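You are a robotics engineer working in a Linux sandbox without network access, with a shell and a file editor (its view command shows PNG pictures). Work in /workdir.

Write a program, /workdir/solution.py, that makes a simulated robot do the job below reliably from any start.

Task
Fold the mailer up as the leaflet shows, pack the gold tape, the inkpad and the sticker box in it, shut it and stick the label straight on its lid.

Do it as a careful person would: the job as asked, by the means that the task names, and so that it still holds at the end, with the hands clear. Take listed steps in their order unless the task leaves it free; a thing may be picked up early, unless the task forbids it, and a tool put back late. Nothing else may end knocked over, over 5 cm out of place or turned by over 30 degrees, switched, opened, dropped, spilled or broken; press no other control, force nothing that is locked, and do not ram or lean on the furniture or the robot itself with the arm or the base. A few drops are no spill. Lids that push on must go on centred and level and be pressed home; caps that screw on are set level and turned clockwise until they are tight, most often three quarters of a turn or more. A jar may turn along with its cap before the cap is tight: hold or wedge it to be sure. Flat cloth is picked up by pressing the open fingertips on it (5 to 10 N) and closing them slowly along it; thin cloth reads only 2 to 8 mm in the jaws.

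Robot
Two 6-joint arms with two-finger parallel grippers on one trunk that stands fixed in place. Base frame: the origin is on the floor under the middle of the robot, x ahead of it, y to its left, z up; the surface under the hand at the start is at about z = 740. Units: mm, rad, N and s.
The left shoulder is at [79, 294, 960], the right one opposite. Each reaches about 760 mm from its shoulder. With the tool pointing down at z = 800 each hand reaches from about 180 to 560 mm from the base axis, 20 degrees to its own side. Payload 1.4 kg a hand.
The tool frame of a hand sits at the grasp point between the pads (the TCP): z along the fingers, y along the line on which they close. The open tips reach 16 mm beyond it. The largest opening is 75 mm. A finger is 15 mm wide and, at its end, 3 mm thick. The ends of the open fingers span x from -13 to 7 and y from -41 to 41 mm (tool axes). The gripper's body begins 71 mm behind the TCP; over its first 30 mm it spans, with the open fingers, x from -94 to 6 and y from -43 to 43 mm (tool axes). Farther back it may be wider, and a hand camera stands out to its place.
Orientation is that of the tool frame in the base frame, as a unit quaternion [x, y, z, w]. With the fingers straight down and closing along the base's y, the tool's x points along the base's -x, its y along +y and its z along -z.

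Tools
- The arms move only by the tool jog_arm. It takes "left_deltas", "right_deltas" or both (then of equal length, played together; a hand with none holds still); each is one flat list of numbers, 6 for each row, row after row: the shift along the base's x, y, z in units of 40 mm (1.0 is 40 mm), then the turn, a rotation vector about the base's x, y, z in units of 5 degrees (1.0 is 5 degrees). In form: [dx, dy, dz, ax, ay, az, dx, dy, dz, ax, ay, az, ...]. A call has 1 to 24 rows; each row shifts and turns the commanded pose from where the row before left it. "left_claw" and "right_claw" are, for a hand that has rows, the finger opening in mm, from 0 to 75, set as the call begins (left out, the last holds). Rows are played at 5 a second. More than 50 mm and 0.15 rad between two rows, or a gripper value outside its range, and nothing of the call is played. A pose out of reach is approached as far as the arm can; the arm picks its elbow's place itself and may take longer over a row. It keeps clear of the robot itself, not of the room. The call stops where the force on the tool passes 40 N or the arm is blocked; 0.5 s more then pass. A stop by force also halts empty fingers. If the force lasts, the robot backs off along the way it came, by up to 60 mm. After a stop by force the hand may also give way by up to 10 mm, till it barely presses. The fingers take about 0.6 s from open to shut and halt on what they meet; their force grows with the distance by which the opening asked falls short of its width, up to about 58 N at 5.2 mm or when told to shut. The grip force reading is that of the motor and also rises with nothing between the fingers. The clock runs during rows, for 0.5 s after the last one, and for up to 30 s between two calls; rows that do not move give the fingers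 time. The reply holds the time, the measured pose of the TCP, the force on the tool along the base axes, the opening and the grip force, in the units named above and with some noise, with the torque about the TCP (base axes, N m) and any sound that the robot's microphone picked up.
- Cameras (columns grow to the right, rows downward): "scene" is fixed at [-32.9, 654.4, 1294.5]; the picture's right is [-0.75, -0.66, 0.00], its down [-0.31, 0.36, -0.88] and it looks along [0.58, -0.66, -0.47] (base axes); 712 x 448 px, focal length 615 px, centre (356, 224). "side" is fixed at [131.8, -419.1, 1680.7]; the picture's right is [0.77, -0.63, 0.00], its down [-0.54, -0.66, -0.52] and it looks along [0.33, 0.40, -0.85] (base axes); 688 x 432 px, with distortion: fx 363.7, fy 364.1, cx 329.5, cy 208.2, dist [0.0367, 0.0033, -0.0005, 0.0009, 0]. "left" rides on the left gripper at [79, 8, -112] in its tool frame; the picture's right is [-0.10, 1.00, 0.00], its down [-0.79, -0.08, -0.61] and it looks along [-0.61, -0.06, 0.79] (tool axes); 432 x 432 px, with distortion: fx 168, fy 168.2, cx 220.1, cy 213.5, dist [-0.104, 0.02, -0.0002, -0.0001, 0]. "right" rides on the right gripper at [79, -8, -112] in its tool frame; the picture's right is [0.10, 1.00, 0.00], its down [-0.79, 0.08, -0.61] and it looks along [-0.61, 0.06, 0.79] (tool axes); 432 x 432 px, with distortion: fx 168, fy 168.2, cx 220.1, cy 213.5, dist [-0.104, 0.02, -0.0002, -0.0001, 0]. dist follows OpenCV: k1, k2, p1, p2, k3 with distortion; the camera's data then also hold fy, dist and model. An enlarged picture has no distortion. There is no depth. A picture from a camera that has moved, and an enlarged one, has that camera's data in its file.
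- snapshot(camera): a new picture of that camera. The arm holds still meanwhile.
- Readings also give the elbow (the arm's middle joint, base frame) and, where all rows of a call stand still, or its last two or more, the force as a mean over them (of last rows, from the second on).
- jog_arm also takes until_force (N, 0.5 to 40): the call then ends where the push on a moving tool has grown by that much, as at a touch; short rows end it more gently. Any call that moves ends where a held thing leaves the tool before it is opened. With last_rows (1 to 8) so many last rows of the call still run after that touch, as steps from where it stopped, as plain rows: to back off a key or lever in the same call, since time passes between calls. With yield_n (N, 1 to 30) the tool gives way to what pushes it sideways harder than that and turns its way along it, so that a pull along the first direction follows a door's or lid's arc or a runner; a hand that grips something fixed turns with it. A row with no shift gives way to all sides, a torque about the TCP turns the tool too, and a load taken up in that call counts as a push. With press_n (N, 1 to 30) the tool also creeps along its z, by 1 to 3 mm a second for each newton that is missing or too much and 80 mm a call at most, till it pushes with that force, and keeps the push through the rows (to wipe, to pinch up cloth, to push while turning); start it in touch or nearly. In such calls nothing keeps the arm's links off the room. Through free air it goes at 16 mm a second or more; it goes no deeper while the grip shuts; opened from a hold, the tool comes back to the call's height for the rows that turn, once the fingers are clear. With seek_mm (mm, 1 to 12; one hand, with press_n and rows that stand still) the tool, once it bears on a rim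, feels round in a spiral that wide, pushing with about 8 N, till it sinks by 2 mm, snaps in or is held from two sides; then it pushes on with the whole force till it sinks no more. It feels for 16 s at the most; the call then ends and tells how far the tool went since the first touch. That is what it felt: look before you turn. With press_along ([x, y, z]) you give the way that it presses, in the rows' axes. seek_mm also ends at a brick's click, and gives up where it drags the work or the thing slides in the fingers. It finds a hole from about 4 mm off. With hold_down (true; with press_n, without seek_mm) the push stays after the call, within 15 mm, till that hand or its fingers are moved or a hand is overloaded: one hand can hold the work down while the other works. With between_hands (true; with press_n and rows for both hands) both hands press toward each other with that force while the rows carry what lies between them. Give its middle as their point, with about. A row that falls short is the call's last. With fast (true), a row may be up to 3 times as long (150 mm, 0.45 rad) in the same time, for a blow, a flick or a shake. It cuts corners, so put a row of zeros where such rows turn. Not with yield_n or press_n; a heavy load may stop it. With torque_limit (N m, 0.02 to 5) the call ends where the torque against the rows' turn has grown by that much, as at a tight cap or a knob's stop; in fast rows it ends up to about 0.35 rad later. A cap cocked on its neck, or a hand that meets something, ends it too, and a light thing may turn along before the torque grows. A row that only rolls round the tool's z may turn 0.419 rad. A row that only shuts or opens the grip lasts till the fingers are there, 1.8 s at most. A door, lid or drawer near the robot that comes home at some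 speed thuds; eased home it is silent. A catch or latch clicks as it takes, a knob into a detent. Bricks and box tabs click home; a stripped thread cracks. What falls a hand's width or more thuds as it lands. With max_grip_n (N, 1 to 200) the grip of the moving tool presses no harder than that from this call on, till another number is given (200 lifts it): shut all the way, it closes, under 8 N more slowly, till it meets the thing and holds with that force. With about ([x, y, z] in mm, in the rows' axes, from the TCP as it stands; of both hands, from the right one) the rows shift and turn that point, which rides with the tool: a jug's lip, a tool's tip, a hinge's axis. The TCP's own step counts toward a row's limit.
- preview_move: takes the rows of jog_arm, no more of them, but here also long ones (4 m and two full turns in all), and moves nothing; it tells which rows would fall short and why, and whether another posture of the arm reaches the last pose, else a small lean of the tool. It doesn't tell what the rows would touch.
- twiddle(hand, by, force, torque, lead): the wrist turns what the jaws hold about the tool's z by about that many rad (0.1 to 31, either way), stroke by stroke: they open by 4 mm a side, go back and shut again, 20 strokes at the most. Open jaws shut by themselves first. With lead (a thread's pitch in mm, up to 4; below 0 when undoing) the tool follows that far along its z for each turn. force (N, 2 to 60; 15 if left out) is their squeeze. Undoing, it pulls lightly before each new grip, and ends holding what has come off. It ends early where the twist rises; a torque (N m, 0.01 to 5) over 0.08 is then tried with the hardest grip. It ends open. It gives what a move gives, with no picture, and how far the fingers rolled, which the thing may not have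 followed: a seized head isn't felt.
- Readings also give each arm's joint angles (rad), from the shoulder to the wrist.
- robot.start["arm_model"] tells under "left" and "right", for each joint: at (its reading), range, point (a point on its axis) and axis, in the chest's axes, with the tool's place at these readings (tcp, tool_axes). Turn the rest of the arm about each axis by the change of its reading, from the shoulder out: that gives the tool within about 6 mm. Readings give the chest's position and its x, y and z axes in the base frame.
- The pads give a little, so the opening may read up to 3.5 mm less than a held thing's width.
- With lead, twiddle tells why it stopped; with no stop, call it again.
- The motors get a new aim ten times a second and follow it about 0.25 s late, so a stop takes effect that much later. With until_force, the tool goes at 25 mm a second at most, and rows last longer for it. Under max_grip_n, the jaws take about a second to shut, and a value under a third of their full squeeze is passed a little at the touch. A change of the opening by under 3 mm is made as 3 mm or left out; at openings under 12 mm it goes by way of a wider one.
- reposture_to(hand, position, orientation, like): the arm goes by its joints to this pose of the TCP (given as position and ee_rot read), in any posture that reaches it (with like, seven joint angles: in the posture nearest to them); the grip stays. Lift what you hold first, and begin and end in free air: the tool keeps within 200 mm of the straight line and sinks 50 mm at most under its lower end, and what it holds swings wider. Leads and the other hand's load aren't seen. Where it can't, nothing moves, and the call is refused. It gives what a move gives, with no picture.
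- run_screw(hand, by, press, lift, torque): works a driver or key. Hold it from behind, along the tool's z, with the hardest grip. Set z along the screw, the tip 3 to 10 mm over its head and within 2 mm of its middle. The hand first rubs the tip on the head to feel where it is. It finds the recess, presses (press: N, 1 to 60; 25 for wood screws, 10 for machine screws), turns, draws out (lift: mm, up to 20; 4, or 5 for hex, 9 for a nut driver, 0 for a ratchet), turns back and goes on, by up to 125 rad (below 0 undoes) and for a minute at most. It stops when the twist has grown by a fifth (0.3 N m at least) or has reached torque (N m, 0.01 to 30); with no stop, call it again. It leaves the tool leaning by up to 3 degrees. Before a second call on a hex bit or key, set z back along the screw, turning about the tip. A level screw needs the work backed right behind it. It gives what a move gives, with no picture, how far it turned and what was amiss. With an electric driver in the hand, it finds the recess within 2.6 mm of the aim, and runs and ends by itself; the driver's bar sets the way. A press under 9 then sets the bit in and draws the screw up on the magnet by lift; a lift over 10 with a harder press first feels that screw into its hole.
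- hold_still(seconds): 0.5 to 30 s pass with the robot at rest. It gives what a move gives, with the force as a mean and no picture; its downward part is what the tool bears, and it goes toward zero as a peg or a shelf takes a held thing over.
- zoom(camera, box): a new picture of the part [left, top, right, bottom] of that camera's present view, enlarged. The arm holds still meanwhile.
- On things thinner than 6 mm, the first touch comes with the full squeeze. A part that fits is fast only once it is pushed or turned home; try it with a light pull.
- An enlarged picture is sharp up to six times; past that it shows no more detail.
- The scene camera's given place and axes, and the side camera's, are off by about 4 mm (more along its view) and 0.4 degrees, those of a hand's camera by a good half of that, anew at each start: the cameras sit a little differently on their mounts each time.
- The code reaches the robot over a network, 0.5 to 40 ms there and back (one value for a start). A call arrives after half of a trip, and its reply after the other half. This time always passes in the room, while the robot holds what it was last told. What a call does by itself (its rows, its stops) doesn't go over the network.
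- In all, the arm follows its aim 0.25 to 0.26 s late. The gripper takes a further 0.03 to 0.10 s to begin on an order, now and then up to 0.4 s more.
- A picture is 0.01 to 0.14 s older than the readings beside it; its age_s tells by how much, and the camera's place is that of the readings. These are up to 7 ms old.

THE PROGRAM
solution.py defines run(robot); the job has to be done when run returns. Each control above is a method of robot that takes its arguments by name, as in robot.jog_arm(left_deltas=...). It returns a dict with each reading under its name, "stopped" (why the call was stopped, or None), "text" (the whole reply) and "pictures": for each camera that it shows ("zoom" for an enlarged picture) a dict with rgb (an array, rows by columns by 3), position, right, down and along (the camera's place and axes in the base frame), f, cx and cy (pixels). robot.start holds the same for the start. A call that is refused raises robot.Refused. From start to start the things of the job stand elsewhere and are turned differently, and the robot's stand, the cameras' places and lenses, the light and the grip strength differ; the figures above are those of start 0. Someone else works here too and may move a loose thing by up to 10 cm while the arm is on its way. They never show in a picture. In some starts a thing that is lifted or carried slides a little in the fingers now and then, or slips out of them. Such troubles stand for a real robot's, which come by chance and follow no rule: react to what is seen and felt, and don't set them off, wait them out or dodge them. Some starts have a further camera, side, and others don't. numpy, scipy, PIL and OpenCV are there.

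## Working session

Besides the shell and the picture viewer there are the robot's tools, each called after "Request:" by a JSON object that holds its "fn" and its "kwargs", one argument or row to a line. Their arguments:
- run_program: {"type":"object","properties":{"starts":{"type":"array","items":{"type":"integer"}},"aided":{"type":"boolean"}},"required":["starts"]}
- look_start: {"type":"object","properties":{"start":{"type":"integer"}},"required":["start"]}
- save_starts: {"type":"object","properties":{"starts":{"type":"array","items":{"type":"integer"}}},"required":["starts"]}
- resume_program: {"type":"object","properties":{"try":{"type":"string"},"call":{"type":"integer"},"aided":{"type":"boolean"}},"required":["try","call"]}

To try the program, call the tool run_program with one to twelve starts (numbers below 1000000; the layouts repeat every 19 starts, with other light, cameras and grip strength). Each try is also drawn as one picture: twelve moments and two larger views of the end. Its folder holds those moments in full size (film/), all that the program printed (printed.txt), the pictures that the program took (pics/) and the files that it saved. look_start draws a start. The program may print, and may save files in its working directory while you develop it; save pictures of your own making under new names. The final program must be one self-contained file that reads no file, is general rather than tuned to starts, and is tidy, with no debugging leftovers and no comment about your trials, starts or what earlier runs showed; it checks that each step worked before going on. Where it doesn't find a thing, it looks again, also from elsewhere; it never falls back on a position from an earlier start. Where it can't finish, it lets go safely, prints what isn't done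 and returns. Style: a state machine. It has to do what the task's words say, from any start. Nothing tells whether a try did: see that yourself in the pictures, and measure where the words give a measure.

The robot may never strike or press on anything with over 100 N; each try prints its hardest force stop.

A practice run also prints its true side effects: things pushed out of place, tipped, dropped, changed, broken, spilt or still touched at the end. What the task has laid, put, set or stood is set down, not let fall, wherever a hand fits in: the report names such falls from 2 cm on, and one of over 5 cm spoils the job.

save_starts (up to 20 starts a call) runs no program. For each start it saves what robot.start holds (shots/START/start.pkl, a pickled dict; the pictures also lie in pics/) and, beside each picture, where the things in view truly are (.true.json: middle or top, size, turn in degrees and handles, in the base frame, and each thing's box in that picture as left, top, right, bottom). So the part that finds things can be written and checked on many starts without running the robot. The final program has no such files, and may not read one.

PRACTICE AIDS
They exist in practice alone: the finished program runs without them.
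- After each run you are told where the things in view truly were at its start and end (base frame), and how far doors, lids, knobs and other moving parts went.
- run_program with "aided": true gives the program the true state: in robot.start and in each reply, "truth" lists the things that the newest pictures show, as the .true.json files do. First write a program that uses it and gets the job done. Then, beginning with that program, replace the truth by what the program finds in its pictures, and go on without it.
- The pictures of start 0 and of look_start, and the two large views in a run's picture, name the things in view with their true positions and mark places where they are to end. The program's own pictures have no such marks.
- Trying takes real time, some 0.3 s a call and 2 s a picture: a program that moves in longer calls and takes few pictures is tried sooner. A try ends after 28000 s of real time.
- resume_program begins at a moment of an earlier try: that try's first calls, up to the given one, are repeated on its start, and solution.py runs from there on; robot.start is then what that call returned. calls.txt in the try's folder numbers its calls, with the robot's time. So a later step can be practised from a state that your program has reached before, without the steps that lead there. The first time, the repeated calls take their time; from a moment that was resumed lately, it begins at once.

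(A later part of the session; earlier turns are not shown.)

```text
left wing: the right hand has no room for this
left wing: the right hand has no room for this
left wing: the right hand has no room for this
Not done: left wing, right wing, place box, flap, lid, peel label, lay label, smooth label

start 94: the program ran to its end; ended at 1186 s after 641 calls; force stops 0; side effects: none; picture: runs/099_start94/film.png
truly, at the start (base frame, mm): mailer middle [431.0, 55.0, 753.0], turned -104.0 degrees; gold tape middle [674.0, 171.0, 760.0], turned 73.0 degrees; mailer inside top [435.0, 54.0, 755.0], turned -104.0 degrees; inkpad middle [563.0, 386.0, 760.0], turned 44.0 degrees; sticker box middle [668.0, 252.0, 760.0], turned 131.0 degrees; label middle [524.0, -233.0, 827.0], turned -90.0 degrees; mailer right front ear middle [331.0, -32.0, 753.0], turned to -0.0 degrees (shut 90.0, open 0.0); mailer right wall top middle [395.0, -86.0, 753.0], turned to -0.0 degrees (shut 90.0, open 0.0); mailer right outer wall middle [402.0, -58.0, 753.0], turned to 0.0 degrees (shut 90.0, open 0.0); mailer right inner wall middle [388.0, -113.0, 753.0], turned to -0.0 degrees (shut 90.0, open 0.0); mailer front wall middle [357.0, 74.0, 753.0], turned to 0.0 degrees (shut 90.0, open 0.0); mailer left front ear middle [386.0, 180.0, 753.0], turned to -0.0 degrees (shut 90.0, open 0.0); mailer left wall top middle [468.0, 196.0, 753.0], turned to -0.0 degrees (shut 90.0, open 0.0); mailer left inner wall middle [475.0, 223.0, 753.0], turned to -0.0 degrees (shut 90.0, open 0.0); mailer left outer wall middle [460.0, 168.0, 753.0], turned to 0.0 degrees (shut 90.0, open 0.0); mailer right back ear middle [477.0, -70.0, 753.0], turned to 0.0 degrees (shut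 90.0, open 0.0)
truly, at the end (base frame, mm): mailer middle [424.0, 38.0, 753.0], turned -93.0 degrees; gold tape middle [424.0, 41.0, 763.0], turned 6.0 degrees; mailer inside top [428.0, 37.0, 755.0], turned -93.0 degrees; inkpad middle [425.0, 87.0, 763.0], turned -3.0 degrees; sticker box middle [421.0, -4.0, 763.0], turned -3.0 degrees; label middle [427.0, 37.0, 804.0], turned -93.0 degrees; mailer left wall top middle [428.0, 125.0, 804.0], turned to 91.2 degrees (shut 90.0, open 0.0); mailer right wall top middle [420.0, -50.0, 804.0], turned to 91.9 degrees (shut 90.0, open 0.0); mailer left front ear middle [399.0, 127.0, 778.0], turned to 89.4 degrees (shut 90.0, open 0.0); mailer left outer wall middle [429.0, 129.0, 779.0], turned to 89.4 degrees (shut 90.0, open 0.0); mailer left lid wing middle [428.0, 117.0, 784.0], turned to 89.2 degrees (shut 90.0, open 0.0); mailer left inner wall middle [428.0, 121.0, 780.0], turned to 88.0 degrees (shut 90.0, open 0.0); mailer right front ear middle [390.0, -48.0, 778.0], turned to 89.4 degrees (shut 90.0, open 0.0); mailer right outer wall middle [419.0, -53.0, 779.0], turned to 89.4 degrees (shut 90.0, open 0.0); mailer right lid wing middle [420.0, -42.0, 784.0], turned to 88.7 degrees (shut 90.0, open 0.0); mailer right inner wall middle [420.0, -46.0, 780.0], turned to 87.3 degrees (shut 90.0, open 0.0)
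truly, parts that move: mailer right front ear turns from 90 (shut) to 0 (open) degrees: -0 at the start, -16.5 to 148.7 on the way, 89.4 at the end; mailer right wall top turns from 90 (shut) to 0 (open) degrees: -0 at the start, -0 to 99.8 on the way, 91.9 at the end; mailer right outer wall turns from 90 (shut) to 0 (open) degrees: 0 at the start, -0.3 to 90.5 on the way, 89.4 at the end; mailer right inner wall turns from 90 (shut) to 0 (open) degrees: -0 at the start, -0 to 110.9 on the way, 87.3 at the end; mailer front wall turns from 90 (shut) to 0 (open) degrees: 0 at the start, 0 to 142.1 on the way, 89.2 at the end; mailer left front ear turns from 90 (shut) to 0 (open) degrees: -0 at the start, -16.5 to 150.8 on the way, 89.4 at the end; mailer left wall top turns from 90 (shut) to 0 (open) degrees: -0 at the start, -0 to 98.7 on the way, 91.2 at the end; mailer left inner wall turns from 90 (shut) to 0 (open) degrees: -0 at the start, -0 to 110 on the way, 88 at the end

start 85: the program ran to its end; ended at 1126 s after 653 calls; force stops 0; side effects: none; picture: runs/099_start85/film.png
truly, at the start (base frame, mm): mailer middle [350.0, -62.0, 753.0], turned -8.0 degrees; gold tape middle [512.0, 183.0, 760.0], turned -1.0 degrees; mailer inside top [351.0, -58.0, 755.0], turned -8.0 degrees; inkpad middle [256.0, 300.0, 760.0], turned 60.0 degrees; sticker box middle [516.0, 295.0, 760.0], turned 148.0 degrees; label middle [355.0, -280.0, 827.0], turned -92.0 degrees; mailer left outer wall middle [235.0, -45.0, 753.0], turned to 0.0 degrees (shut 90.0, open 0.0); mailer left wall top middle [206.0, -41.0, 753.0], turned to -0.0 degrees (shut 90.0, open 0.0); mailer left front ear middle [231.0, -121.0, 753.0], turned to -0.0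 degrees (shut 90.0, open 0.0); mailer left back ear middle [252.0, 29.0, 753.0], turned to 0.0 degrees (shut 90.0, open 0.0); mailer left inner wall middle [179.0, -37.0, 753.0], turned to -0.0 degrees (shut 90.0, open 0.0); mailer tuck flap middle [382.0, 160.0, 753.0], turned to -0.0 degrees (shut 90.0, open 0.0); mailer front wall middle [339.0, -137.0, 753.0], turned to 0.0 degrees (shut 90.0, open 0.0); blue project board middle [336.0, 11.0, 746.0], turned -92.0 degrees; mailer back wall middle [361.0, 15.0, 753.0], turned to -0.0 degrees (shut 90.0, open 0.0); mailer left lid wing middle [275.0, 104.0, 753.0], turned to 0.0 degrees (shut 90.0, open 0.0)
truly, at the end (base frame, mm): mailer middle [404.0, 112.0, 753.0], turned -89.0 degrees; gold tape middle [539.0, 204.0, 756.0], turned 3.0 degrees; mailer inside top [408.0, 112.0, 755.0], turned -89.0 degrees; inkpad middle [256.0, 300.0, 760.0], turned 60.0 degrees; sticker box middle [516.0, 295.0, 760.0], turned 148.0 degrees; label middle [355.0, -280.0, 827.0], turned -92.0 degrees; mailer left lid wing middle [453.0, 211.0, 855.0], turned to 1.4 degrees (shut 90.0, open 0.0); mailer left wall top middle [402.0, 200.0, 804.0], turned to 91.5 degrees (shut 90.0, open 0.0); mailer left front ear middle [373.0, 199.0, 777.0], turned to 89.4 degrees (shut 90.0, open 0.0); mailer right wall top middle [406.0, 24.0, 805.0], turned to 90.3 degrees (shut 90.0, open 0.0); mailer left outer wall middle [402.0, 203.0, 779.0], turned to 89.4 degrees (shut 90.0, open 0.0); mailer right front ear middle [377.0, 24.0, 777.0], turned to 89.4 degrees (shut 90.0, open 0.0); mailer left inner wall middle [402.0, 196.0, 780.0], turned to 87.7 degrees (shut 90.0, open 0.0); mailer right lid wing middle [458.0, 15.0, 855.0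], turned to 0.1 degrees (shut 90.0, open 0.0); mailer right outer wall middle [406.0, 21.0, 779.0], turned to 89.4 degrees (shut 90.0, open 0.0); blue project board middle [336.0, 11.0, 746.0], turned -92.0 degrees
truly, parts that move: mailer left outer wall turns from 90 (shut) to 0 (open) degrees: 0 at the start, -0.4 to 90.5 on the way, 89.4 at the end; mailer left wall top turns from 90 (shut) to 0 (open) degrees: -0 at the start, -0 to 98.8 on the way, 91.5 at the end; mailer left front ear turns from 90 (shut) to 0 (open) degrees: -0 at the start, -11.9 to 150 on the way, 89.4 at the end; mailer left back ear turns from 90 (shut) to 0 (open) degrees: 0 at the start, -22.5 to 139.3 on the way, 89.4 at the end; mailer left inner wall turns from 90 (shut) to 0 (open) degrees: -0 at the start, -0 to 109.7 on the way, 87.7 at the end; mailer tuck flap turns from 90 (shut) to 0 (open) degrees: -0 at the start, -0 to 2.9 on the way, 1.2 at the end; mailer front wall turns from 90 (shut) to 0 (open) degrees: 0 at the start, -0.1 to 140.3 on the way, 90.7 at the end; mailer back wall turns from 90 (shut) to 0 (open) degrees: -0 at the start, -0 to 148.6 on the way, 89.5 at the end
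arrange: the blank does not come into place
fetch goods: the left hand has no room for this
fetch goods: the left hand has no room for this
fetch goods: the left hand has no room for this
fetch goods: the left hand has no room for this
Not done: fetch goods, turn box, first good, second good, third good, left wing, right wing, place box, flap, lid, peel label, lay label, smooth label

start 76: the program ran to its end; ended at 1208 s after 680 calls; force stops 0; side effects: none; picture: runs/099_start76/film.png
truly, at the start (base frame, mm): mailer middle [474.0, -51.0, 753.0], turned -84.0 degrees; gold tape middle [622.0, 376.0, 760.0], turned 85.0 degrees; mailer inside top [478.0, -51.0, 755.0], turned -84.0 degrees; inkpad middle [671.0, 239.0, 760.0], turned -163.0 degrees; sticker box middle [672.0, 169.0, 760.0], turned 176.0 degrees; label middle [552.0, -280.0, 827.0], turned -89.0 degrees; mailer left inner wall middle [457.0, 122.0, 753.0], turned to -0.0 degrees (shut 90.0, open 0.0); mailer left front ear middle [388.0, 51.0, 753.0], turned to -0.0 degrees (shut 90.0, open 0.0); mailer left wall top middle [460.0, 94.0, 753.0], turned to -0.0 degrees (shut 90.0, open 0.0); mailer left outer wall middle [462.0, 65.0, 753.0], turned to 0.0 degrees (shut 90.0, open 0.0); mailer left back ear middle [538.0, 65.0, 753.0], turned to 0.0 degrees (shut 90.0, open 0.0); blue project board middle [516.0, 10.0, 746.0], turned -89.0 degrees; mailer front wall middle [397.0, -58.0, 753.0], turned to 0.0 degrees (shut 90.0, open 0.0); mailer right front ear middle [409.0, -167.0, 753.0], turned to -0.0 degrees (shut 90.0, open 0.0); mailer right inner wall middle [490.0, -224.0, 753.0], turned to -0.0 degrees (shut 90.0, open 0.0); mailer left lid wing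 middle [617.0, 61.0, 753.0], turned to 0.0 degrees (shut 90.0, open 0.0)
truly, at the end (base frame, mm): mailer middle [413.0, 24.0, 753.0], turned -92.0 degrees; gold tape middle [411.0, 65.0, 763.0], turned 2.0 degrees; mailer inside top [417.0, 24.0, 755.0], turned -92.0 degrees; inkpad middle [409.0, -25.0, 763.0], turned 88.0 degrees; sticker box middle [411.0, 18.0, 763.0], turned 88.0 degrees; label middle [414.0, 24.0, 804.0], turned -92.0 degrees; mailer left wall top middle [416.0, 111.0, 804.0], turned to 92.4 degrees (shut 90.0, open 0.0); mailer right wall top middle [410.0, -64.0, 804.0], turned to 93.8 degrees (shut 90.0, open 0.0); mailer left front ear middle [386.0, 112.0, 778.0], turned to 89.4 degrees (shut 90.0, open 0.0); mailer right front ear middle [381.0, -63.0, 778.0], turned to 89.4 degrees (shut 90.0, open 0.0); mailer left outer wall middle [416.0, 115.0, 779.0], turned to 89.5 degrees (shut 90.0, open 0.0); mailer right outer wall middle [410.0, -67.0, 779.0], turned to 89.5 degrees (shut 90.0, open 0.0); mailer left inner wall middle [416.0, 108.0, 780.0], turned to 86.8 degrees (shut 90.0, open 0.0); mailer left lid wing middle [416.0, 102.0, 784.0], turned to 92.5 degrees (shut 90.0, open 0.0); mailer right lid wing middle [411.0, -56.0, 784.0], turned to 89.4 degrees (shut 90.0, open 0.0); mailer right inner wall middle [410.0, -60.0, 779.0], turned to 85.4 degrees (shut 90.0, open 0.0)
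truly, parts that move: mailer left inner wall turns from 90 (shut) to 0 (open) degrees: -0 at the start, -0 to 110 on the way, 86.8 at the end; mailer left front ear turns from 90 (shut) to 0 (open) degrees: -0 at the start, -14.9 to 146.7 on the way, 89.4 at the end; mailer left wall top turns from 90 (shut) to 0 (open) degrees: -0 at the start, -0 to 99 on the way, 92.4 at the end; mailer left outer wall turns from 90 (shut) to 0 (open) degrees: 0 at the start, 0 to 90.5 on the way, 89.5 at the end; mailer left back ear turns from 90 (shut) to 0 (open) degrees: 0 at the start, -21.2 to 139.9 on the way, 89.4 at the end; mailer front wall turns from 90 (shut) to 0 (open) degrees: 0 at the start, 0 to 141.7 on the way, 89.3 at the end; mailer right front ear turns from 90 (shut) to 0 (open) degrees: -0 at the start, -14.9 to 151.6 on the way, 89.4 at the end; mailer right inner wall turns from 90 (shut) to 0 (open) degrees: -0 at the start, -0 to 111.5 on the way, 85.4 at the end
third good: the gold tape has slipped out of the fingers
left wing: the crease of the left wing stays at 78 degrees

start 78: the program ran to its end; ended at 1329 s after 753 calls; force stops 0; side effects: none; picture: runs/099_start78/film.png
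truly, at the start (base frame, mm): mailer middle [472.0, 7.0, 753.0], turned 121.0 degrees; gold tape middle [533.0, 352.0, 760.0], turned 145.0 degrees; mailer inside top [469.0, 5.0, 755.0], turned 121.0 degrees; inkpad middle [352.0, 238.0, 760.0], turned 103.0 degrees; sticker box middle [523.0, 244.0, 760.0], turned 146.0 degrees; label middle [426.0, -300.0, 827.0], turned -91.0 degrees; mailer right inner wall middle [384.0, 155.0, 753.0], turned to -0.0 degrees (shut 90.0, open 0.0); mailer right wall top middle [398.0, 131.0, 753.0], turned to -0.0 degrees (shut 90.0, open 0.0); mailer right outer wall middle [413.0, 107.0, 753.0], turned to 0.0 degrees (shut 90.0, open 0.0); mailer right back ear middle [351.0, 62.0, 753.0], turned to 0.0 degrees (shut 90.0, open 0.0); mailer right front ear middle [481.0, 139.0, 753.0], turned to -0.0 degrees (shut 90.0, open 0.0); mailer right lid wing middle [291.0, 12.0, 753.0], turned to 0.0 degrees (shut 90.0, open 0.0); label feeder middle [481.0, -301.0, 789.0], turned -91.0 degrees; blue project board middle [398.0, -10.0, 746.0], turned -91.0 degrees; mailer back wall middle [406.0, -33.0, 753.0], turned to -0.0 degrees (shut 90.0, open 0.0); mailer front wall middle [538.0, 46.0, 753.0], turned to 0.0 degrees (shut 90.0, open 0.0)
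truly, at the end (base frame, mm): mailer middle [393.0, 27.0, 753.0], turned -94.0 degrees; gold tape middle [388.0, -20.0, 763.0], turned 60.0 degrees; inkpad middle [393.0, 23.0, 763.0], turned 86.0 degrees; sticker box middle [395.0, 71.0, 763.0], turned 86.0 degrees; label middle [392.0, 25.0, 804.0], turned -94.0 degrees; mailer left wall top middle [400.0, 114.0, 805.0], turned to 90.0 degrees (shut 90.0, open 0.0); mailer right wall top middle [386.0, -61.0, 804.0], turned to 90.7 degrees (shut 90.0, open 0.0); mailer left front ear middle [371.0, 117.0, 778.0], turned to 89.4 degrees (shut 90.0, open 0.0); mailer left outer wall middle [400.0, 118.0, 779.0], turned to 89.4 degrees (shut 90.0, open 0.0); mailer right outer wall middle [386.0, -64.0, 779.0], turned to 89.4 degrees (shut 90.0, open 0.0); mailer left inner wall middle [400.0, 111.0, 780.0], turned to 89.2 degrees (shut 90.0, open 0.0); mailer left lid wing middle [400.0, 106.0, 784.0], turned to 90.5 degrees (shut 90.0, open 0.0); mailer right inner wall middle [387.0, -57.0, 780.0], turned to 88.5 degrees (shut 90.0, open 0.0); mailer right lid wing middle [387.0, -52.0, 784.0], turned to 90.1 degrees (shut 90.0, open 0.0); mailer left back ear middle [429.0, 112.0, 777.0], turned to 89.4 degrees (shut 90.0, open 0.0); mailer lid middle [394.0, 27.0, 802.0], turned to 91.3 degrees (shut 90.0, open 0.0)
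truly, parts that move: mailer right inner wall turns from 90 (shut) to 0 (open) degrees: -0 at the start, -0 to 108.3 on the way, 88.5 at the end; mailer right wall top turns from 90 (shut) to 0 (open) degrees: -0 at the start, -0 to 98.3 on the way, 90.7 at the end; mailer right outer wall turns from 90 (shut) to 0 (open) degrees: 0 at the start, 0 to 90.5 on the way, 89.4 at the end; mailer right back ear turns from 90 (shut) to 0 (open) degrees: 0 at the start, -28.5 to 137 on the way, 89.4 at the end; mailer right front ear turns from 90 (shut) to 0 (open) degrees: -0 at the start, -12.7 to 149.5 on the way, 89.4 at the end; mailer right lid wing turns from 90 (shut) to 0 (open) degrees: 0 at the start, 0 to 152.2 on the way, 90.1 at the end; mailer back wall turns from 90 (shut) to 0 (open) degrees: -0 at the start, -0 to 148.5 on the way, 91.3 at the end; mailer front wall turns from 90 (shut) to 0 (open) degrees: 0 at the start, 0 to 140.7 on the way, 89.2 at the end
right wing: the crease of the right wing stays at 76 degrees

start 79: the program ran to its end; ended at 1199 s after 644 calls; force stops 0; side effects: none; picture: runs/099_start79/film.png
truly, at the start (base frame, mm): mailer middle [411.0, 23.0, 753.0], turned -89.0 degrees; gold tape middle [512.0, 368.0, 760.0], turned -58.0 degrees; mailer inside top [415.0, 23.0, 755.0], turned -89.0 degrees; inkpad middle [635.0, 299.0, 760.0], turned -61.0 degrees; sticker box middle [556.0, 181.0, 760.0], turned 89.0 degrees; label middle [520.0, -266.0, 827.0], turned -89.0 degrees; mailer right inner wall middle [414.0, -151.0, 753.0], turned to -0.0 degrees (shut 90.0, open 0.0); label feeder middle [575.0, -265.0, 789.0], turned -89.0 degrees; mailer right wall top middle [413.0, -123.0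, 753.0], turned to -0.0 degrees (shut 90.0, open 0.0); mailer right front ear middle [337.0, -88.0, 753.0], turned to -0.0 degrees (shut 90.0, open 0.0); mailer left inner wall middle [408.0, 196.0, 753.0], turned to -0.0 degrees (shut 90.0, open 0.0); mailer right outer wall middle [413.0, -94.0, 753.0], turned to 0.0 degrees (shut 90.0, open 0.0); letter b peg middle [628.0, -563.0, 764.0], turned -180.0 degrees; mailer left wall top middle [409.0, 168.0, 753.0], turned to -0.0 degrees (shut 90.0, open 0.0); mailer left front ear middle [334.0, 131.0, 753.0], turned to -0.0 degrees (shut 90.0, open 0.0); mailer right back ear middle [489.0, -86.0, 753.0], turned to 0.0 degrees (shut 90.0, open 0.0)
truly, at the end (base frame, mm): mailer middle [439.0, 52.0, 753.0], turned -93.0 degrees; gold tape middle [436.0, 43.0, 763.0], turned -140.0 degrees; mailer inside top [443.0, 51.0, 755.0], turned -93.0 degrees; inkpad middle [430.0, 2.0, 763.0], turned 177.0 degrees; sticker box middle [436.0, 94.0, 763.0], turned -2.0 degrees; label middle [441.0, 52.0, 804.0], turned -93.0 degrees; mailer right wall top middle [434.0, -36.0, 805.0], turned to 89.5 degrees (shut 90.0, open 0.0); mailer left wall top middle [443.0, 139.0, 804.0], turned to 92.7 degrees (shut 90.0, open 0.0); mailer right front ear middle [404.0, -34.0, 778.0], turned to 89.4 degrees (shut 90.0, open 0.0); mailer left front ear middle [414.0, 141.0, 778.0], turned to 89.4 degrees (shut 90.0, open 0.0); mailer right outer wall middle [434.0, -39.0, 779.0], turned to 89.4 degrees (shut 90.0, open 0.0); mailer left outer wall middle [444.0, 143.0, 779.0], turned to 89.5 degrees (shut 90.0, open 0.0); mailer right inner wall middle [434.0, -32.0, 780.0], turned to 89.7 degrees (shut 90.0, open 0.0); mailer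 right lid wing middle [435.0, -28.0, 784.0], turned to 88.8 degrees (shut 90.0, open 0.0); mailer left inner wall middle [443.0, 135.0, 779.0], turned to 86.5 degrees (shut 90.0, open 0.0); mailer left lid wing middle [443.0, 131.0, 784.0], turned to 90.4 degrees (shut 90.0, open 0.0)
truly, parts that move: mailer right inner wall turns from 90 (shut) to 0 (open) degrees: -0 at the start, -0 to 109.1 on the way, 89.7 at the end; mailer right wall top turns from 90 (shut) to 0 (open) degrees: -0 at the start, -0 to 99.5 on the way, 89.5 at the end; mailer right front ear turns from 90 (shut) to 0 (open) degrees: -0 at the start, -12.7 to 148.8 on the way, 89.4 at the end; mailer left inner wall turns from 90 (shut) to 0 (open) degrees: -0 at the start, -0 to 109.8 on the way, 86.5 at the end; mailer right outer wall turns from 90 (shut) to 0 (open) degrees: 0 at the start, 0 to 90.5 on the way, 89.4 at the end; mailer left wall top turns from 90 (shut) to 0 (open) degrees: -0 at the start, -0 to 97.2 on the way, 92.7 at the end; mailer left front ear turns from 90 (shut) to 0 (open) degrees: -0 at the start, -12.7 to 152.2 on the way, 89.4 at the end; mailer right back ear turns from 90 (shut) to 0 (open) degrees: 0 at the start, -28.5 to 142.2 on the way, 89.4 at the end

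start 82: the program ran to its end; ended at 1331 s after 673 calls; force stops 0; side effects: none; picture: runs/099_start82/film.png
truly, at the start (base frame, mm): mailer middle [429.0, 58.0, 753.0], turned -90.0 degrees; gold tape middle [530.0, 298.0, 760.0], turned 48.0 degrees; mailer inside top [433.0, 58.0, 755.0], turned -90.0 degrees; inkpad middle [439.0, 300.0, 760.0], turned -68.0 degrees; sticker box middle [507.0, 403.0, 760.0], turned -3.0 degrees; label middle [531.0, -233.0, 827.0], turned -90.0 degrees; mailer right front ear middle [353.0, -52.0, 753.0], turned to -0.0 degrees (shut 90.0, open 0.0); mailer front wall middle [352.0, 58.0, 753.0], turned to 0.0 degrees (shut 90.0, open 0.0); mailer right outer wall middle [428.0, -59.0, 753.0], turned to 0.0 degrees (shut 90.0, open 0.0); mailer right wall top middle [428.0, -88.0, 753.0], turned to -0.0 degrees (shut 90.0, open 0.0); mailer left front ear middle [354.0, 168.0, 753.0], turned to -0.0 degrees (shut 90.0, open 0.0); mailer right inner wall middle [428.0, -116.0, 753.0], turned to -0.0 degrees (shut 90.0, open 0.0); mailer left inner wall middle [430.0, 231.0, 753.0], turned to -0.0 degrees (shut 90.0, open 0.0); mailer left wall top middle [430.0, 203.0, 753.0], turned to -0.0 degrees (shut 90.0, open 0.0); mailer left outer wall middle [430.0, 174.0, 753.0], turned to 0.0 degrees (shut 90.0, open 0.0); mailer right back ear middle [504.0, -53.0, 753.0], turned to 0.0 degrees (shut 90.0, open 0.0)
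truly, at the end (base frame, mm): mailer middle [470.0, 14.0, 753.0], turned -97.0 degrees; gold tape middle [460.0, -32.0, 763.0], turned -33.0 degrees; mailer inside top [474.0, 13.0, 755.0], turned -97.0 degrees; inkpad middle [467.0, 11.0, 763.0], turned 169.0 degrees; sticker box middle [471.0, 61.0, 763.0], turned -99.0 degrees; label middle [531.0, -233.0, 827.0], turned -90.0 degrees; mailer right lid wing middle [458.0, -64.0, 819.0], turned to 93.5 degrees (shut 90.0, open 0.0); mailer right wall top middle [459.0, -73.0, 804.0], turned to 94.1 degrees (shut 90.0, open 0.0); mailer left lid wing middle [479.0, 93.0, 819.0], turned to 90.4 degrees (shut 90.0, open 0.0); mailer left wall top middle [481.0, 101.0, 804.0], turned to 91.5 degrees (shut 90.0, open 0.0); mailer left front ear middle [453.0, 105.0, 777.0], turned to 89.4 degrees (shut 90.0, open 0.0); mailer left outer wall middle [482.0, 104.0, 779.0], turned to 89.5 degrees (shut 90.0, open 0.0); mailer right front ear middle [430.0, -69.0, 777.0], turned to 89.4 degrees (shut 90.0, open 0.0); mailer right outer wall middle [458.0, -76.0, 779.0], turned to 89.5 degrees (shut 90.0, open 0.0); mailer left inner wall middle [481.0, 97.0, 780.0], turned to 87.7 degrees (shut 90.0, open 0.0); mailer right inner wall middle [459.0, -69.0, 779.0], turned to 85.1 degrees (shut 90.0, open 0.0)
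truly, parts that move: mailer right front ear turns from 90 (shut) to 0 (open) degrees: -0 at the start, -18 to 146 on the way, 89.4 at the end; mailer front wall turns from 90 (shut) to 0 (open) degrees: 0 at the start, 0 to 142.6 on the way, 90.8 at the end; mailer right outer wall turns from 90 (shut) to 0 (open) degrees: 0 at the start, -0.3 to 90.5 on the way, 89.5 at the end; mailer right wall top turns from 90 (shut) to 0 (open) degrees: -0 at the start, -0 to 99.9 on the way, 94.1 at the end; mailer left front ear turns from 90 (shut) to 0 (open) degrees: -0 at the start, -18 to 151 on the way, 89.4 at the end; mailer right inner wall turns from 90 (shut) to 0 (open) degrees: -0 at the start, -0 to 109.5 on the way, 85.1 at the end; mailer left inner wall turns from 90 (shut) to 0 (open) degrees: -0 at the start, -0 to 109.9 on the way, 87.7 at the end; mailer left wall top turns from 90 (shut) to 0 (open) degrees: -0 at the start, -0 to 99.1 on the way, 91.5 at the end
left wing: the crease of the left wing stays at 76 degrees
lid: the crease of the lid stays at 55 degrees
place box: the right hand has no room for this
place box: the right hand has no room for this
place box: the right hand has no room for this
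place box: the right hand has no room for this
Not done: place box, flap, lid, peel label, lay label, smooth label

start 88: the program ran to its end; ended at 1284 s after 637 calls; force stops 0; side effects: none; picture: runs/099_start88/film.png
truly, at the start (base frame, mm): mailer middle [298.0, 86.0, 753.0], turned -80.0 degrees; gold tape middle [523.0, 436.0, 760.0], turned 12.0 degrees; mailer inside top [302.0, 87.0, 755.0], turned -80.0 degrees; inkpad middle [418.0, 355.0, 760.0], turned -14.0 degrees; sticker box middle [348.0, 364.0, 760.0], turned -39.0 degrees; label middle [371.0, -214.0, 827.0], turned -93.0 degrees; mailer right front ear middle [244.0, -35.0, 753.0], turned to -0.0 degrees (shut 90.0, open 0.0); mailer right outer wall middle [319.0, -29.0, 753.0], turned to 0.0 degrees (shut 90.0, open 0.0); mailer front wall middle [223.0, 72.0, 753.0], turned to 0.0 degrees (shut 90.0, open 0.0); mailer right wall top middle [324.0, -57.0, 753.0], turned to -0.0 degrees (shut 90.0, open 0.0); blue project board middle [355.0, 77.0, 746.0], turned -93.0 degrees; mailer right inner wall middle [329.0, -85.0, 753.0], turned to -0.0 degrees (shut 90.0, open 0.0); mailer right back ear middle [392.0, -8.0, 753.0], turned to 0.0 degrees (shut 90.0, open 0.0); mailer back wall middle [374.0, 100.0, 753.0], turned to -0.0 degrees (shut 90.0, open 0.0); mailer left inner wall middle [267.0, 257.0, 753.0], turned to -0.0 degrees (shut 90.0, open 0.0); mailer left front ear middle [204.0, 180.0, 753.0], turned to -0.0 degrees (shut 90.0, open 0.0)
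truly, at the end (base frame, mm): mailer middle [404.0, 22.0, 753.0], turned -90.0 degrees; gold tape middle [403.0, 13.0, 763.0], turned -76.0 degrees; mailer inside top [408.0, 22.0, 755.0], turned -90.0 degrees; inkpad middle [404.0, -26.0, 763.0], turned -89.0 degrees; sticker box middle [401.0, 63.0, 763.0], turned -89.0 degrees; label middle [371.0, -214.0, 827.0], turned -93.0 degrees; label feeder middle [426.0, -217.0, 789.0], turned -93.0 degrees; mailer left wall top middle [404.0, 110.0, 804.0], turned to 91.7 degrees (shut 90.0, open 0.0); mailer left lid wing middle [456.0, 120.0, 855.0], turned to 1.3 degrees (shut 90.0, open 0.0); mailer left front ear middle [375.0, 110.0, 777.0], turned to 89.4 degrees (shut 90.0, open 0.0); mailer right lid wing middle [457.0, -75.0, 855.0], turned to 0.1 degrees (shut 90.0, open 0.0); mailer left outer wall middle [404.0, 113.0, 779.0], turned to 89.4 degrees (shut 90.0, open 0.0); mailer right wall top middle [404.0, -65.0, 804.0], turned to 94.4 degrees (shut 90.0, open 0.0); mailer left inner wall middle [404.0, 106.0, 780.0], turned to 87.5 degrees (shut 90.0, open 0.0); mailer left back ear middle [434.0, 110.0, 778.0], turned to 89.4 degrees (shut 90.0, open 0.0); mailer right front ear middle [376.0, -65.0, 777.0], turned to 89.4 degrees (shut 90.0, open 0.0)
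truly, parts that move: mailer right front ear turns from 90 (shut) to 0 (open) degrees: -0 at the start, -18.8 to 144.2 on the way, 89.4 at the end; mailer right outer wall turns from 90 (shut) to 0 (open) degrees: 0 at the start, -0.1 to 90.6 on the way, 89.5 at the end; mailer front wall turns from 90 (shut) to 0 (open) degrees: 0 at the start, 0 to 142.9 on the way, 91.2 at the end; mailer right wall top turns from 90 (shut) to 0 (open) degrees: -0 at the start, -1.4 to 98.8 on the way, 94.4 at the end; mailer right inner wall turns from 90 (shut) to 0 (open) degrees: -0 at the start, -1.4 to 109.9 on the way, 84.8 at the end; mailer right back ear turns from 90 (shut) to 0 (open) degrees: 0 at the start, -22.4 to 148.5 on the way, 89.4 at the end; mailer back wall turns from 90 (shut) to 0 (open) degrees: -0 at the start, -0 to 146 on the way, 89.6 at the end; mailer left inner wall turns from 90 (shut) to 0 (open) degrees: -0 at the start, -0 to 109.6 on the way, 87.5 at the end
left wing: the card is not in the jaws
left wing: the right hand has no room for this
left wing: the right hand has no room for this
left wing: the right hand has no room for this
Not done: left wing, right wing, place box, flap, lid, peel label, lay label, smooth label

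start 90: the program ran to its end; ended at 1122 s after 628 calls; force stops 0; side effects: none; picture: runs/099_start90/film.png
truly, at the start (base frame, mm): mailer middle [430.0, 93.0, 753.0], turned -89.0 degrees; gold tape middle [554.0, 458.0, 760.0], turned 120.0 degrees; mailer inside top [434.0, 93.0, 755.0], turned -89.0 degrees; inkpad middle [437.0, 343.0, 760.0], turned 31.0 degrees; sticker box middle [598.0, 255.0, 760.0], turned 179.0 degrees; label middle [539.0, -195.0, 827.0], turned -89.0 degrees; mailer right front ear middle [356.0, -18.0, 753.0], turned to -0.0 degrees (shut 90.0, open 0.0); mailer front wall middle [353.0, 92.0, 753.0], turned to 0.0 degrees (shut 90.0, open 0.0); mailer right outer wall middle [432.0, -23.0, 753.0], turned to 0.0 degrees (shut 90.0, open 0.0); mailer right wall top middle [432.0, -52.0, 753.0], turned to -0.0 degrees (shut 90.0, open 0.0); mailer right inner wall middle [433.0, -80.0, 753.0], turned to -0.0 degrees (shut 90.0, open 0.0); mailer left front ear middle [352.0, 201.0, 753.0], turned to -0.0 degrees (shut 90.0, open 0.0); mailer left inner wall middle [426.0, 266.0, 753.0], turned to -0.0 degrees (shut 90.0, open 0.0); mailer left wall top middle [427.0, 238.0, 753.0], turned to -0.0 degrees (shut 90.0, open 0.0); mailer left outer wall middle [427.0, 210.0, 753.0], turned to 0.0 degrees (shut 90.0, open 0.0); mailer right back ear middle [507.0, -15.0, 753.0], turned to 0.0 degrees (shut 90.0, open 0.0)
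truly, at the end (base frame, mm): mailer middle [408.0, 25.0, 753.0], turned -93.0 degrees; gold tape middle [403.0, 29.0, 763.0], turned 27.0 degrees; mailer inside top [412.0, 25.0, 755.0], turned -93.0 degrees; inkpad middle [406.0, 74.0, 763.0], turned -93.0 degrees; sticker box middle [402.0, -17.0, 763.0], turned 87.0 degrees; label middle [408.0, 27.0, 804.0], turned -93.0 degrees; mailer right wall top middle [404.0, -63.0, 804.0], turned to 93.7 degrees (shut 90.0, open 0.0); mailer left wall top middle [412.0, 113.0, 804.0], turned to 94.4 degrees (shut 90.0, open 0.0); mailer right front ear middle [374.0, -61.0, 778.0], turned to 89.4 degrees (shut 90.0, open 0.0); mailer left front ear middle [382.0, 114.0, 778.0], turned to 89.4 degrees (shut 90.0, open 0.0); mailer right outer wall middle [404.0, -66.0, 779.0], turned to 89.5 degrees (shut 90.0, open 0.0); mailer left outer wall middle [412.0, 116.0, 779.0], turned to 89.5 degrees (shut 90.0, open 0.0); mailer right lid wing middle [405.0, -54.0, 784.0], turned to 89.8 degrees (shut 90.0, open 0.0); mailer right inner wall middle [404.0, -59.0, 779.0], turned to 85.5 degrees (shut 90.0, open 0.0); mailer left lid wing middle [412.0, 105.0, 784.0], turned to 88.7 degrees (shut 90.0, open 0.0); mailer left inner wall middle [411.0, 109.0, 779.0], turned to 84.8 degrees (shut 90.0, open 0.0)
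truly, parts that move: mailer right front ear turns from 90 (shut) to 0 (open) degrees: -0 at the start, -16.5 to 148 on the way, 89.4 at the end; mailer front wall turns from 90 (shut) to 0 (open) degrees: 0 at the start, 0 to 142.1 on the way, 89.3 at the end; mailer right outer wall turns from 90 (shut) to 0 (open) degrees: 0 at the start, 0 to 90.5 on the way, 89.5 at the end; mailer right wall top turns from 90 (shut) to 0 (open) degrees: -0 at the start, -0 to 100 on the way, 93.7 at the end; mailer right inner wall turns from 90 (shut) to 0 (open) degrees: -0 at the start, -0 to 110.3 on the way, 85.5 at the end; mailer left front ear turns from 90 (shut) to 0 (open) degrees: -0 at the start, -16.5 to 151 on the way, 89.4 at the end; mailer left inner wall turns from 90 (shut) to 0 (open) degrees: -0 at the start, -0 to 110.3 on the way, 84.8 at the end; mailer left wall top turns from 90 (shut) to 0 (open) degrees: -0 at the start, -0 to 99.1 on the way, 94.4 at the end

start 93: the program ran to its end; ended at 1140 s after 873 calls; force stops 0; side effects: none; picture: runs/099_start93/film.png
truly, at the start (base frame, mm): mailer middle [526.0, 42.0, 753.0], turned 28.0 degrees; gold tape middle [524.0, 313.0, 760.0], turned -77.0 degrees; mailer inside top [524.0, 46.0, 755.0], turned 28.0 degrees; inkpad middle [445.0, 373.0, 760.0], turned 92.0 degrees; sticker box middle [674.0, 437.0, 760.0], turned 155.0 degrees; label middle [559.0, -169.0, 827.0], turned -88.0 degrees; letter b peg middle [628.0, -463.0, 764.0], turned -180.0 degrees; letter o peg middle [628.0, -505.0, 764.0], turned -90.0 degrees; mailer tuck flap middle [420.0, 239.0, 753.0], turned to -0.0 degrees (shut 90.0, open 0.0); letter m peg middle [628.0, -547.0, 764.0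], turned -90.0 degrees; mailer left front ear middle [465.0, -77.0, 753.0], turned to -0.0 degrees (shut 90.0, open 0.0); mailer left inner wall middle [373.0, -40.0, 753.0], turned to -0.0 degrees (shut 90.0, open 0.0); letter e peg middle [670.0, -442.0, 764.0], turned 0.0 degrees; label feeder middle [614.0, -167.0, 789.0], turned -88.0 degrees; letter v peg middle [670.0, -484.0, 764.0], turned 0.0 degrees; mailer left wall top middle [398.0, -27.0, 753.0], turned to -0.0 degrees (shut 90.0, open 0.0)
truly, at the end (base frame, mm): mailer middle [556.0, 115.0, 753.0], turned -82.0 degrees; gold tape middle [525.0, 337.0, 760.0], turned -56.0 degrees; mailer inside top [560.0, 115.0, 755.0], turned -82.0 degrees; inkpad middle [445.0, 373.0, 760.0], turned 92.0 degrees; sticker box middle [674.0, 437.0, 760.0], turned 155.0 degrees; label middle [559.0, -169.0, 827.0], turned -88.0 degrees; mailer left inner wall middle [531.0, 286.0, 754.0], turned to 0.1 degrees (shut 90.0, open 0.0); mailer left front ear middle [465.0, 212.0, 754.0], turned to 0.2 degrees (shut 90.0, open 0.0); mailer right front ear middle [497.0, -5.0, 754.0], turned to 0.1 degrees (shut 90.0, open 0.0); mailer left wall top middle [535.0, 258.0, 753.0], turned to 0.0 degrees (shut 90.0, open 0.0); mailer left outer wall middle [539.0, 230.0, 753.0], turned to 0.0 degrees (shut 90.0, open 0.0); mailer right inner wall middle [581.0, -57.0, 753.0], turned to 0.0 degrees (shut 90.0, open 0.0); mailer right wall top middle [577.0, -29.0, 753.0], turned to -0.0 degrees (shut 90.0, open 0.0); label feeder middle [614.0, -167.0, 789.0], turned -88.0 degrees; mailer right outer wall middle [573.0, -1.0, 753.0], turned to 0.0 degrees (shut 90.0, open 0.0); mailer left back ear middle [615.0, 234.0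, 754.0], turned to 0.1 degrees (shut 90.0, open 0.0)
truly, parts that move: mailer tuck flap turns from 90 (shut) to 0 (open) degrees: -0 at the start, -0 to -0 on the way, 0 at the end; mailer left front ear turns from 90 (shut) to 0 (open) degrees: -0 at the start, -0 to 0.2 on the way, 0.2 at the end; mailer left inner wall turns from 90 (shut) to 0 (open) degrees: -0 at the start, -0 to 0.1 on the way, 0.1 at the end; mailer left wall top turns from 90 (shut) to 0 (open) degrees: -0 at the start, -0 to -0 on the way, 0 at the end; mailer lid turns from 90 (shut) to 0 (open) degrees: -0 at the start, -0 to 0.7 on the way, 0.5 at the end; mailer left lid wing turns from 90 (shut) to 0 (open) degrees: 0 at the start, -0.9 to 0.3 on the way, -0.1 at the end; mailer back wall turns from 90 (shut) to 0 (open) degrees: -0 at the start, -0 to 0.5 on the way, -0 at the end; mailer left back ear turns from 90 (shut) to 0 (open) degrees: 0 at the start, -0.1 to 0.3 on the way, 0.1 at the end
arrange: the blank does not come into place
arrange: the blank does not come into place
arrange: the blank does not come into place
arrange: the blank does not come into place
Not done: arrange, raise walls, front wall, back wall, left ears, left wall, left tab, right ears, right wall, right tab, fetch goods, turn box, first good, second good, third good, left wing, right wing, place box, flap, lid, peel label, lay label, smooth label
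```

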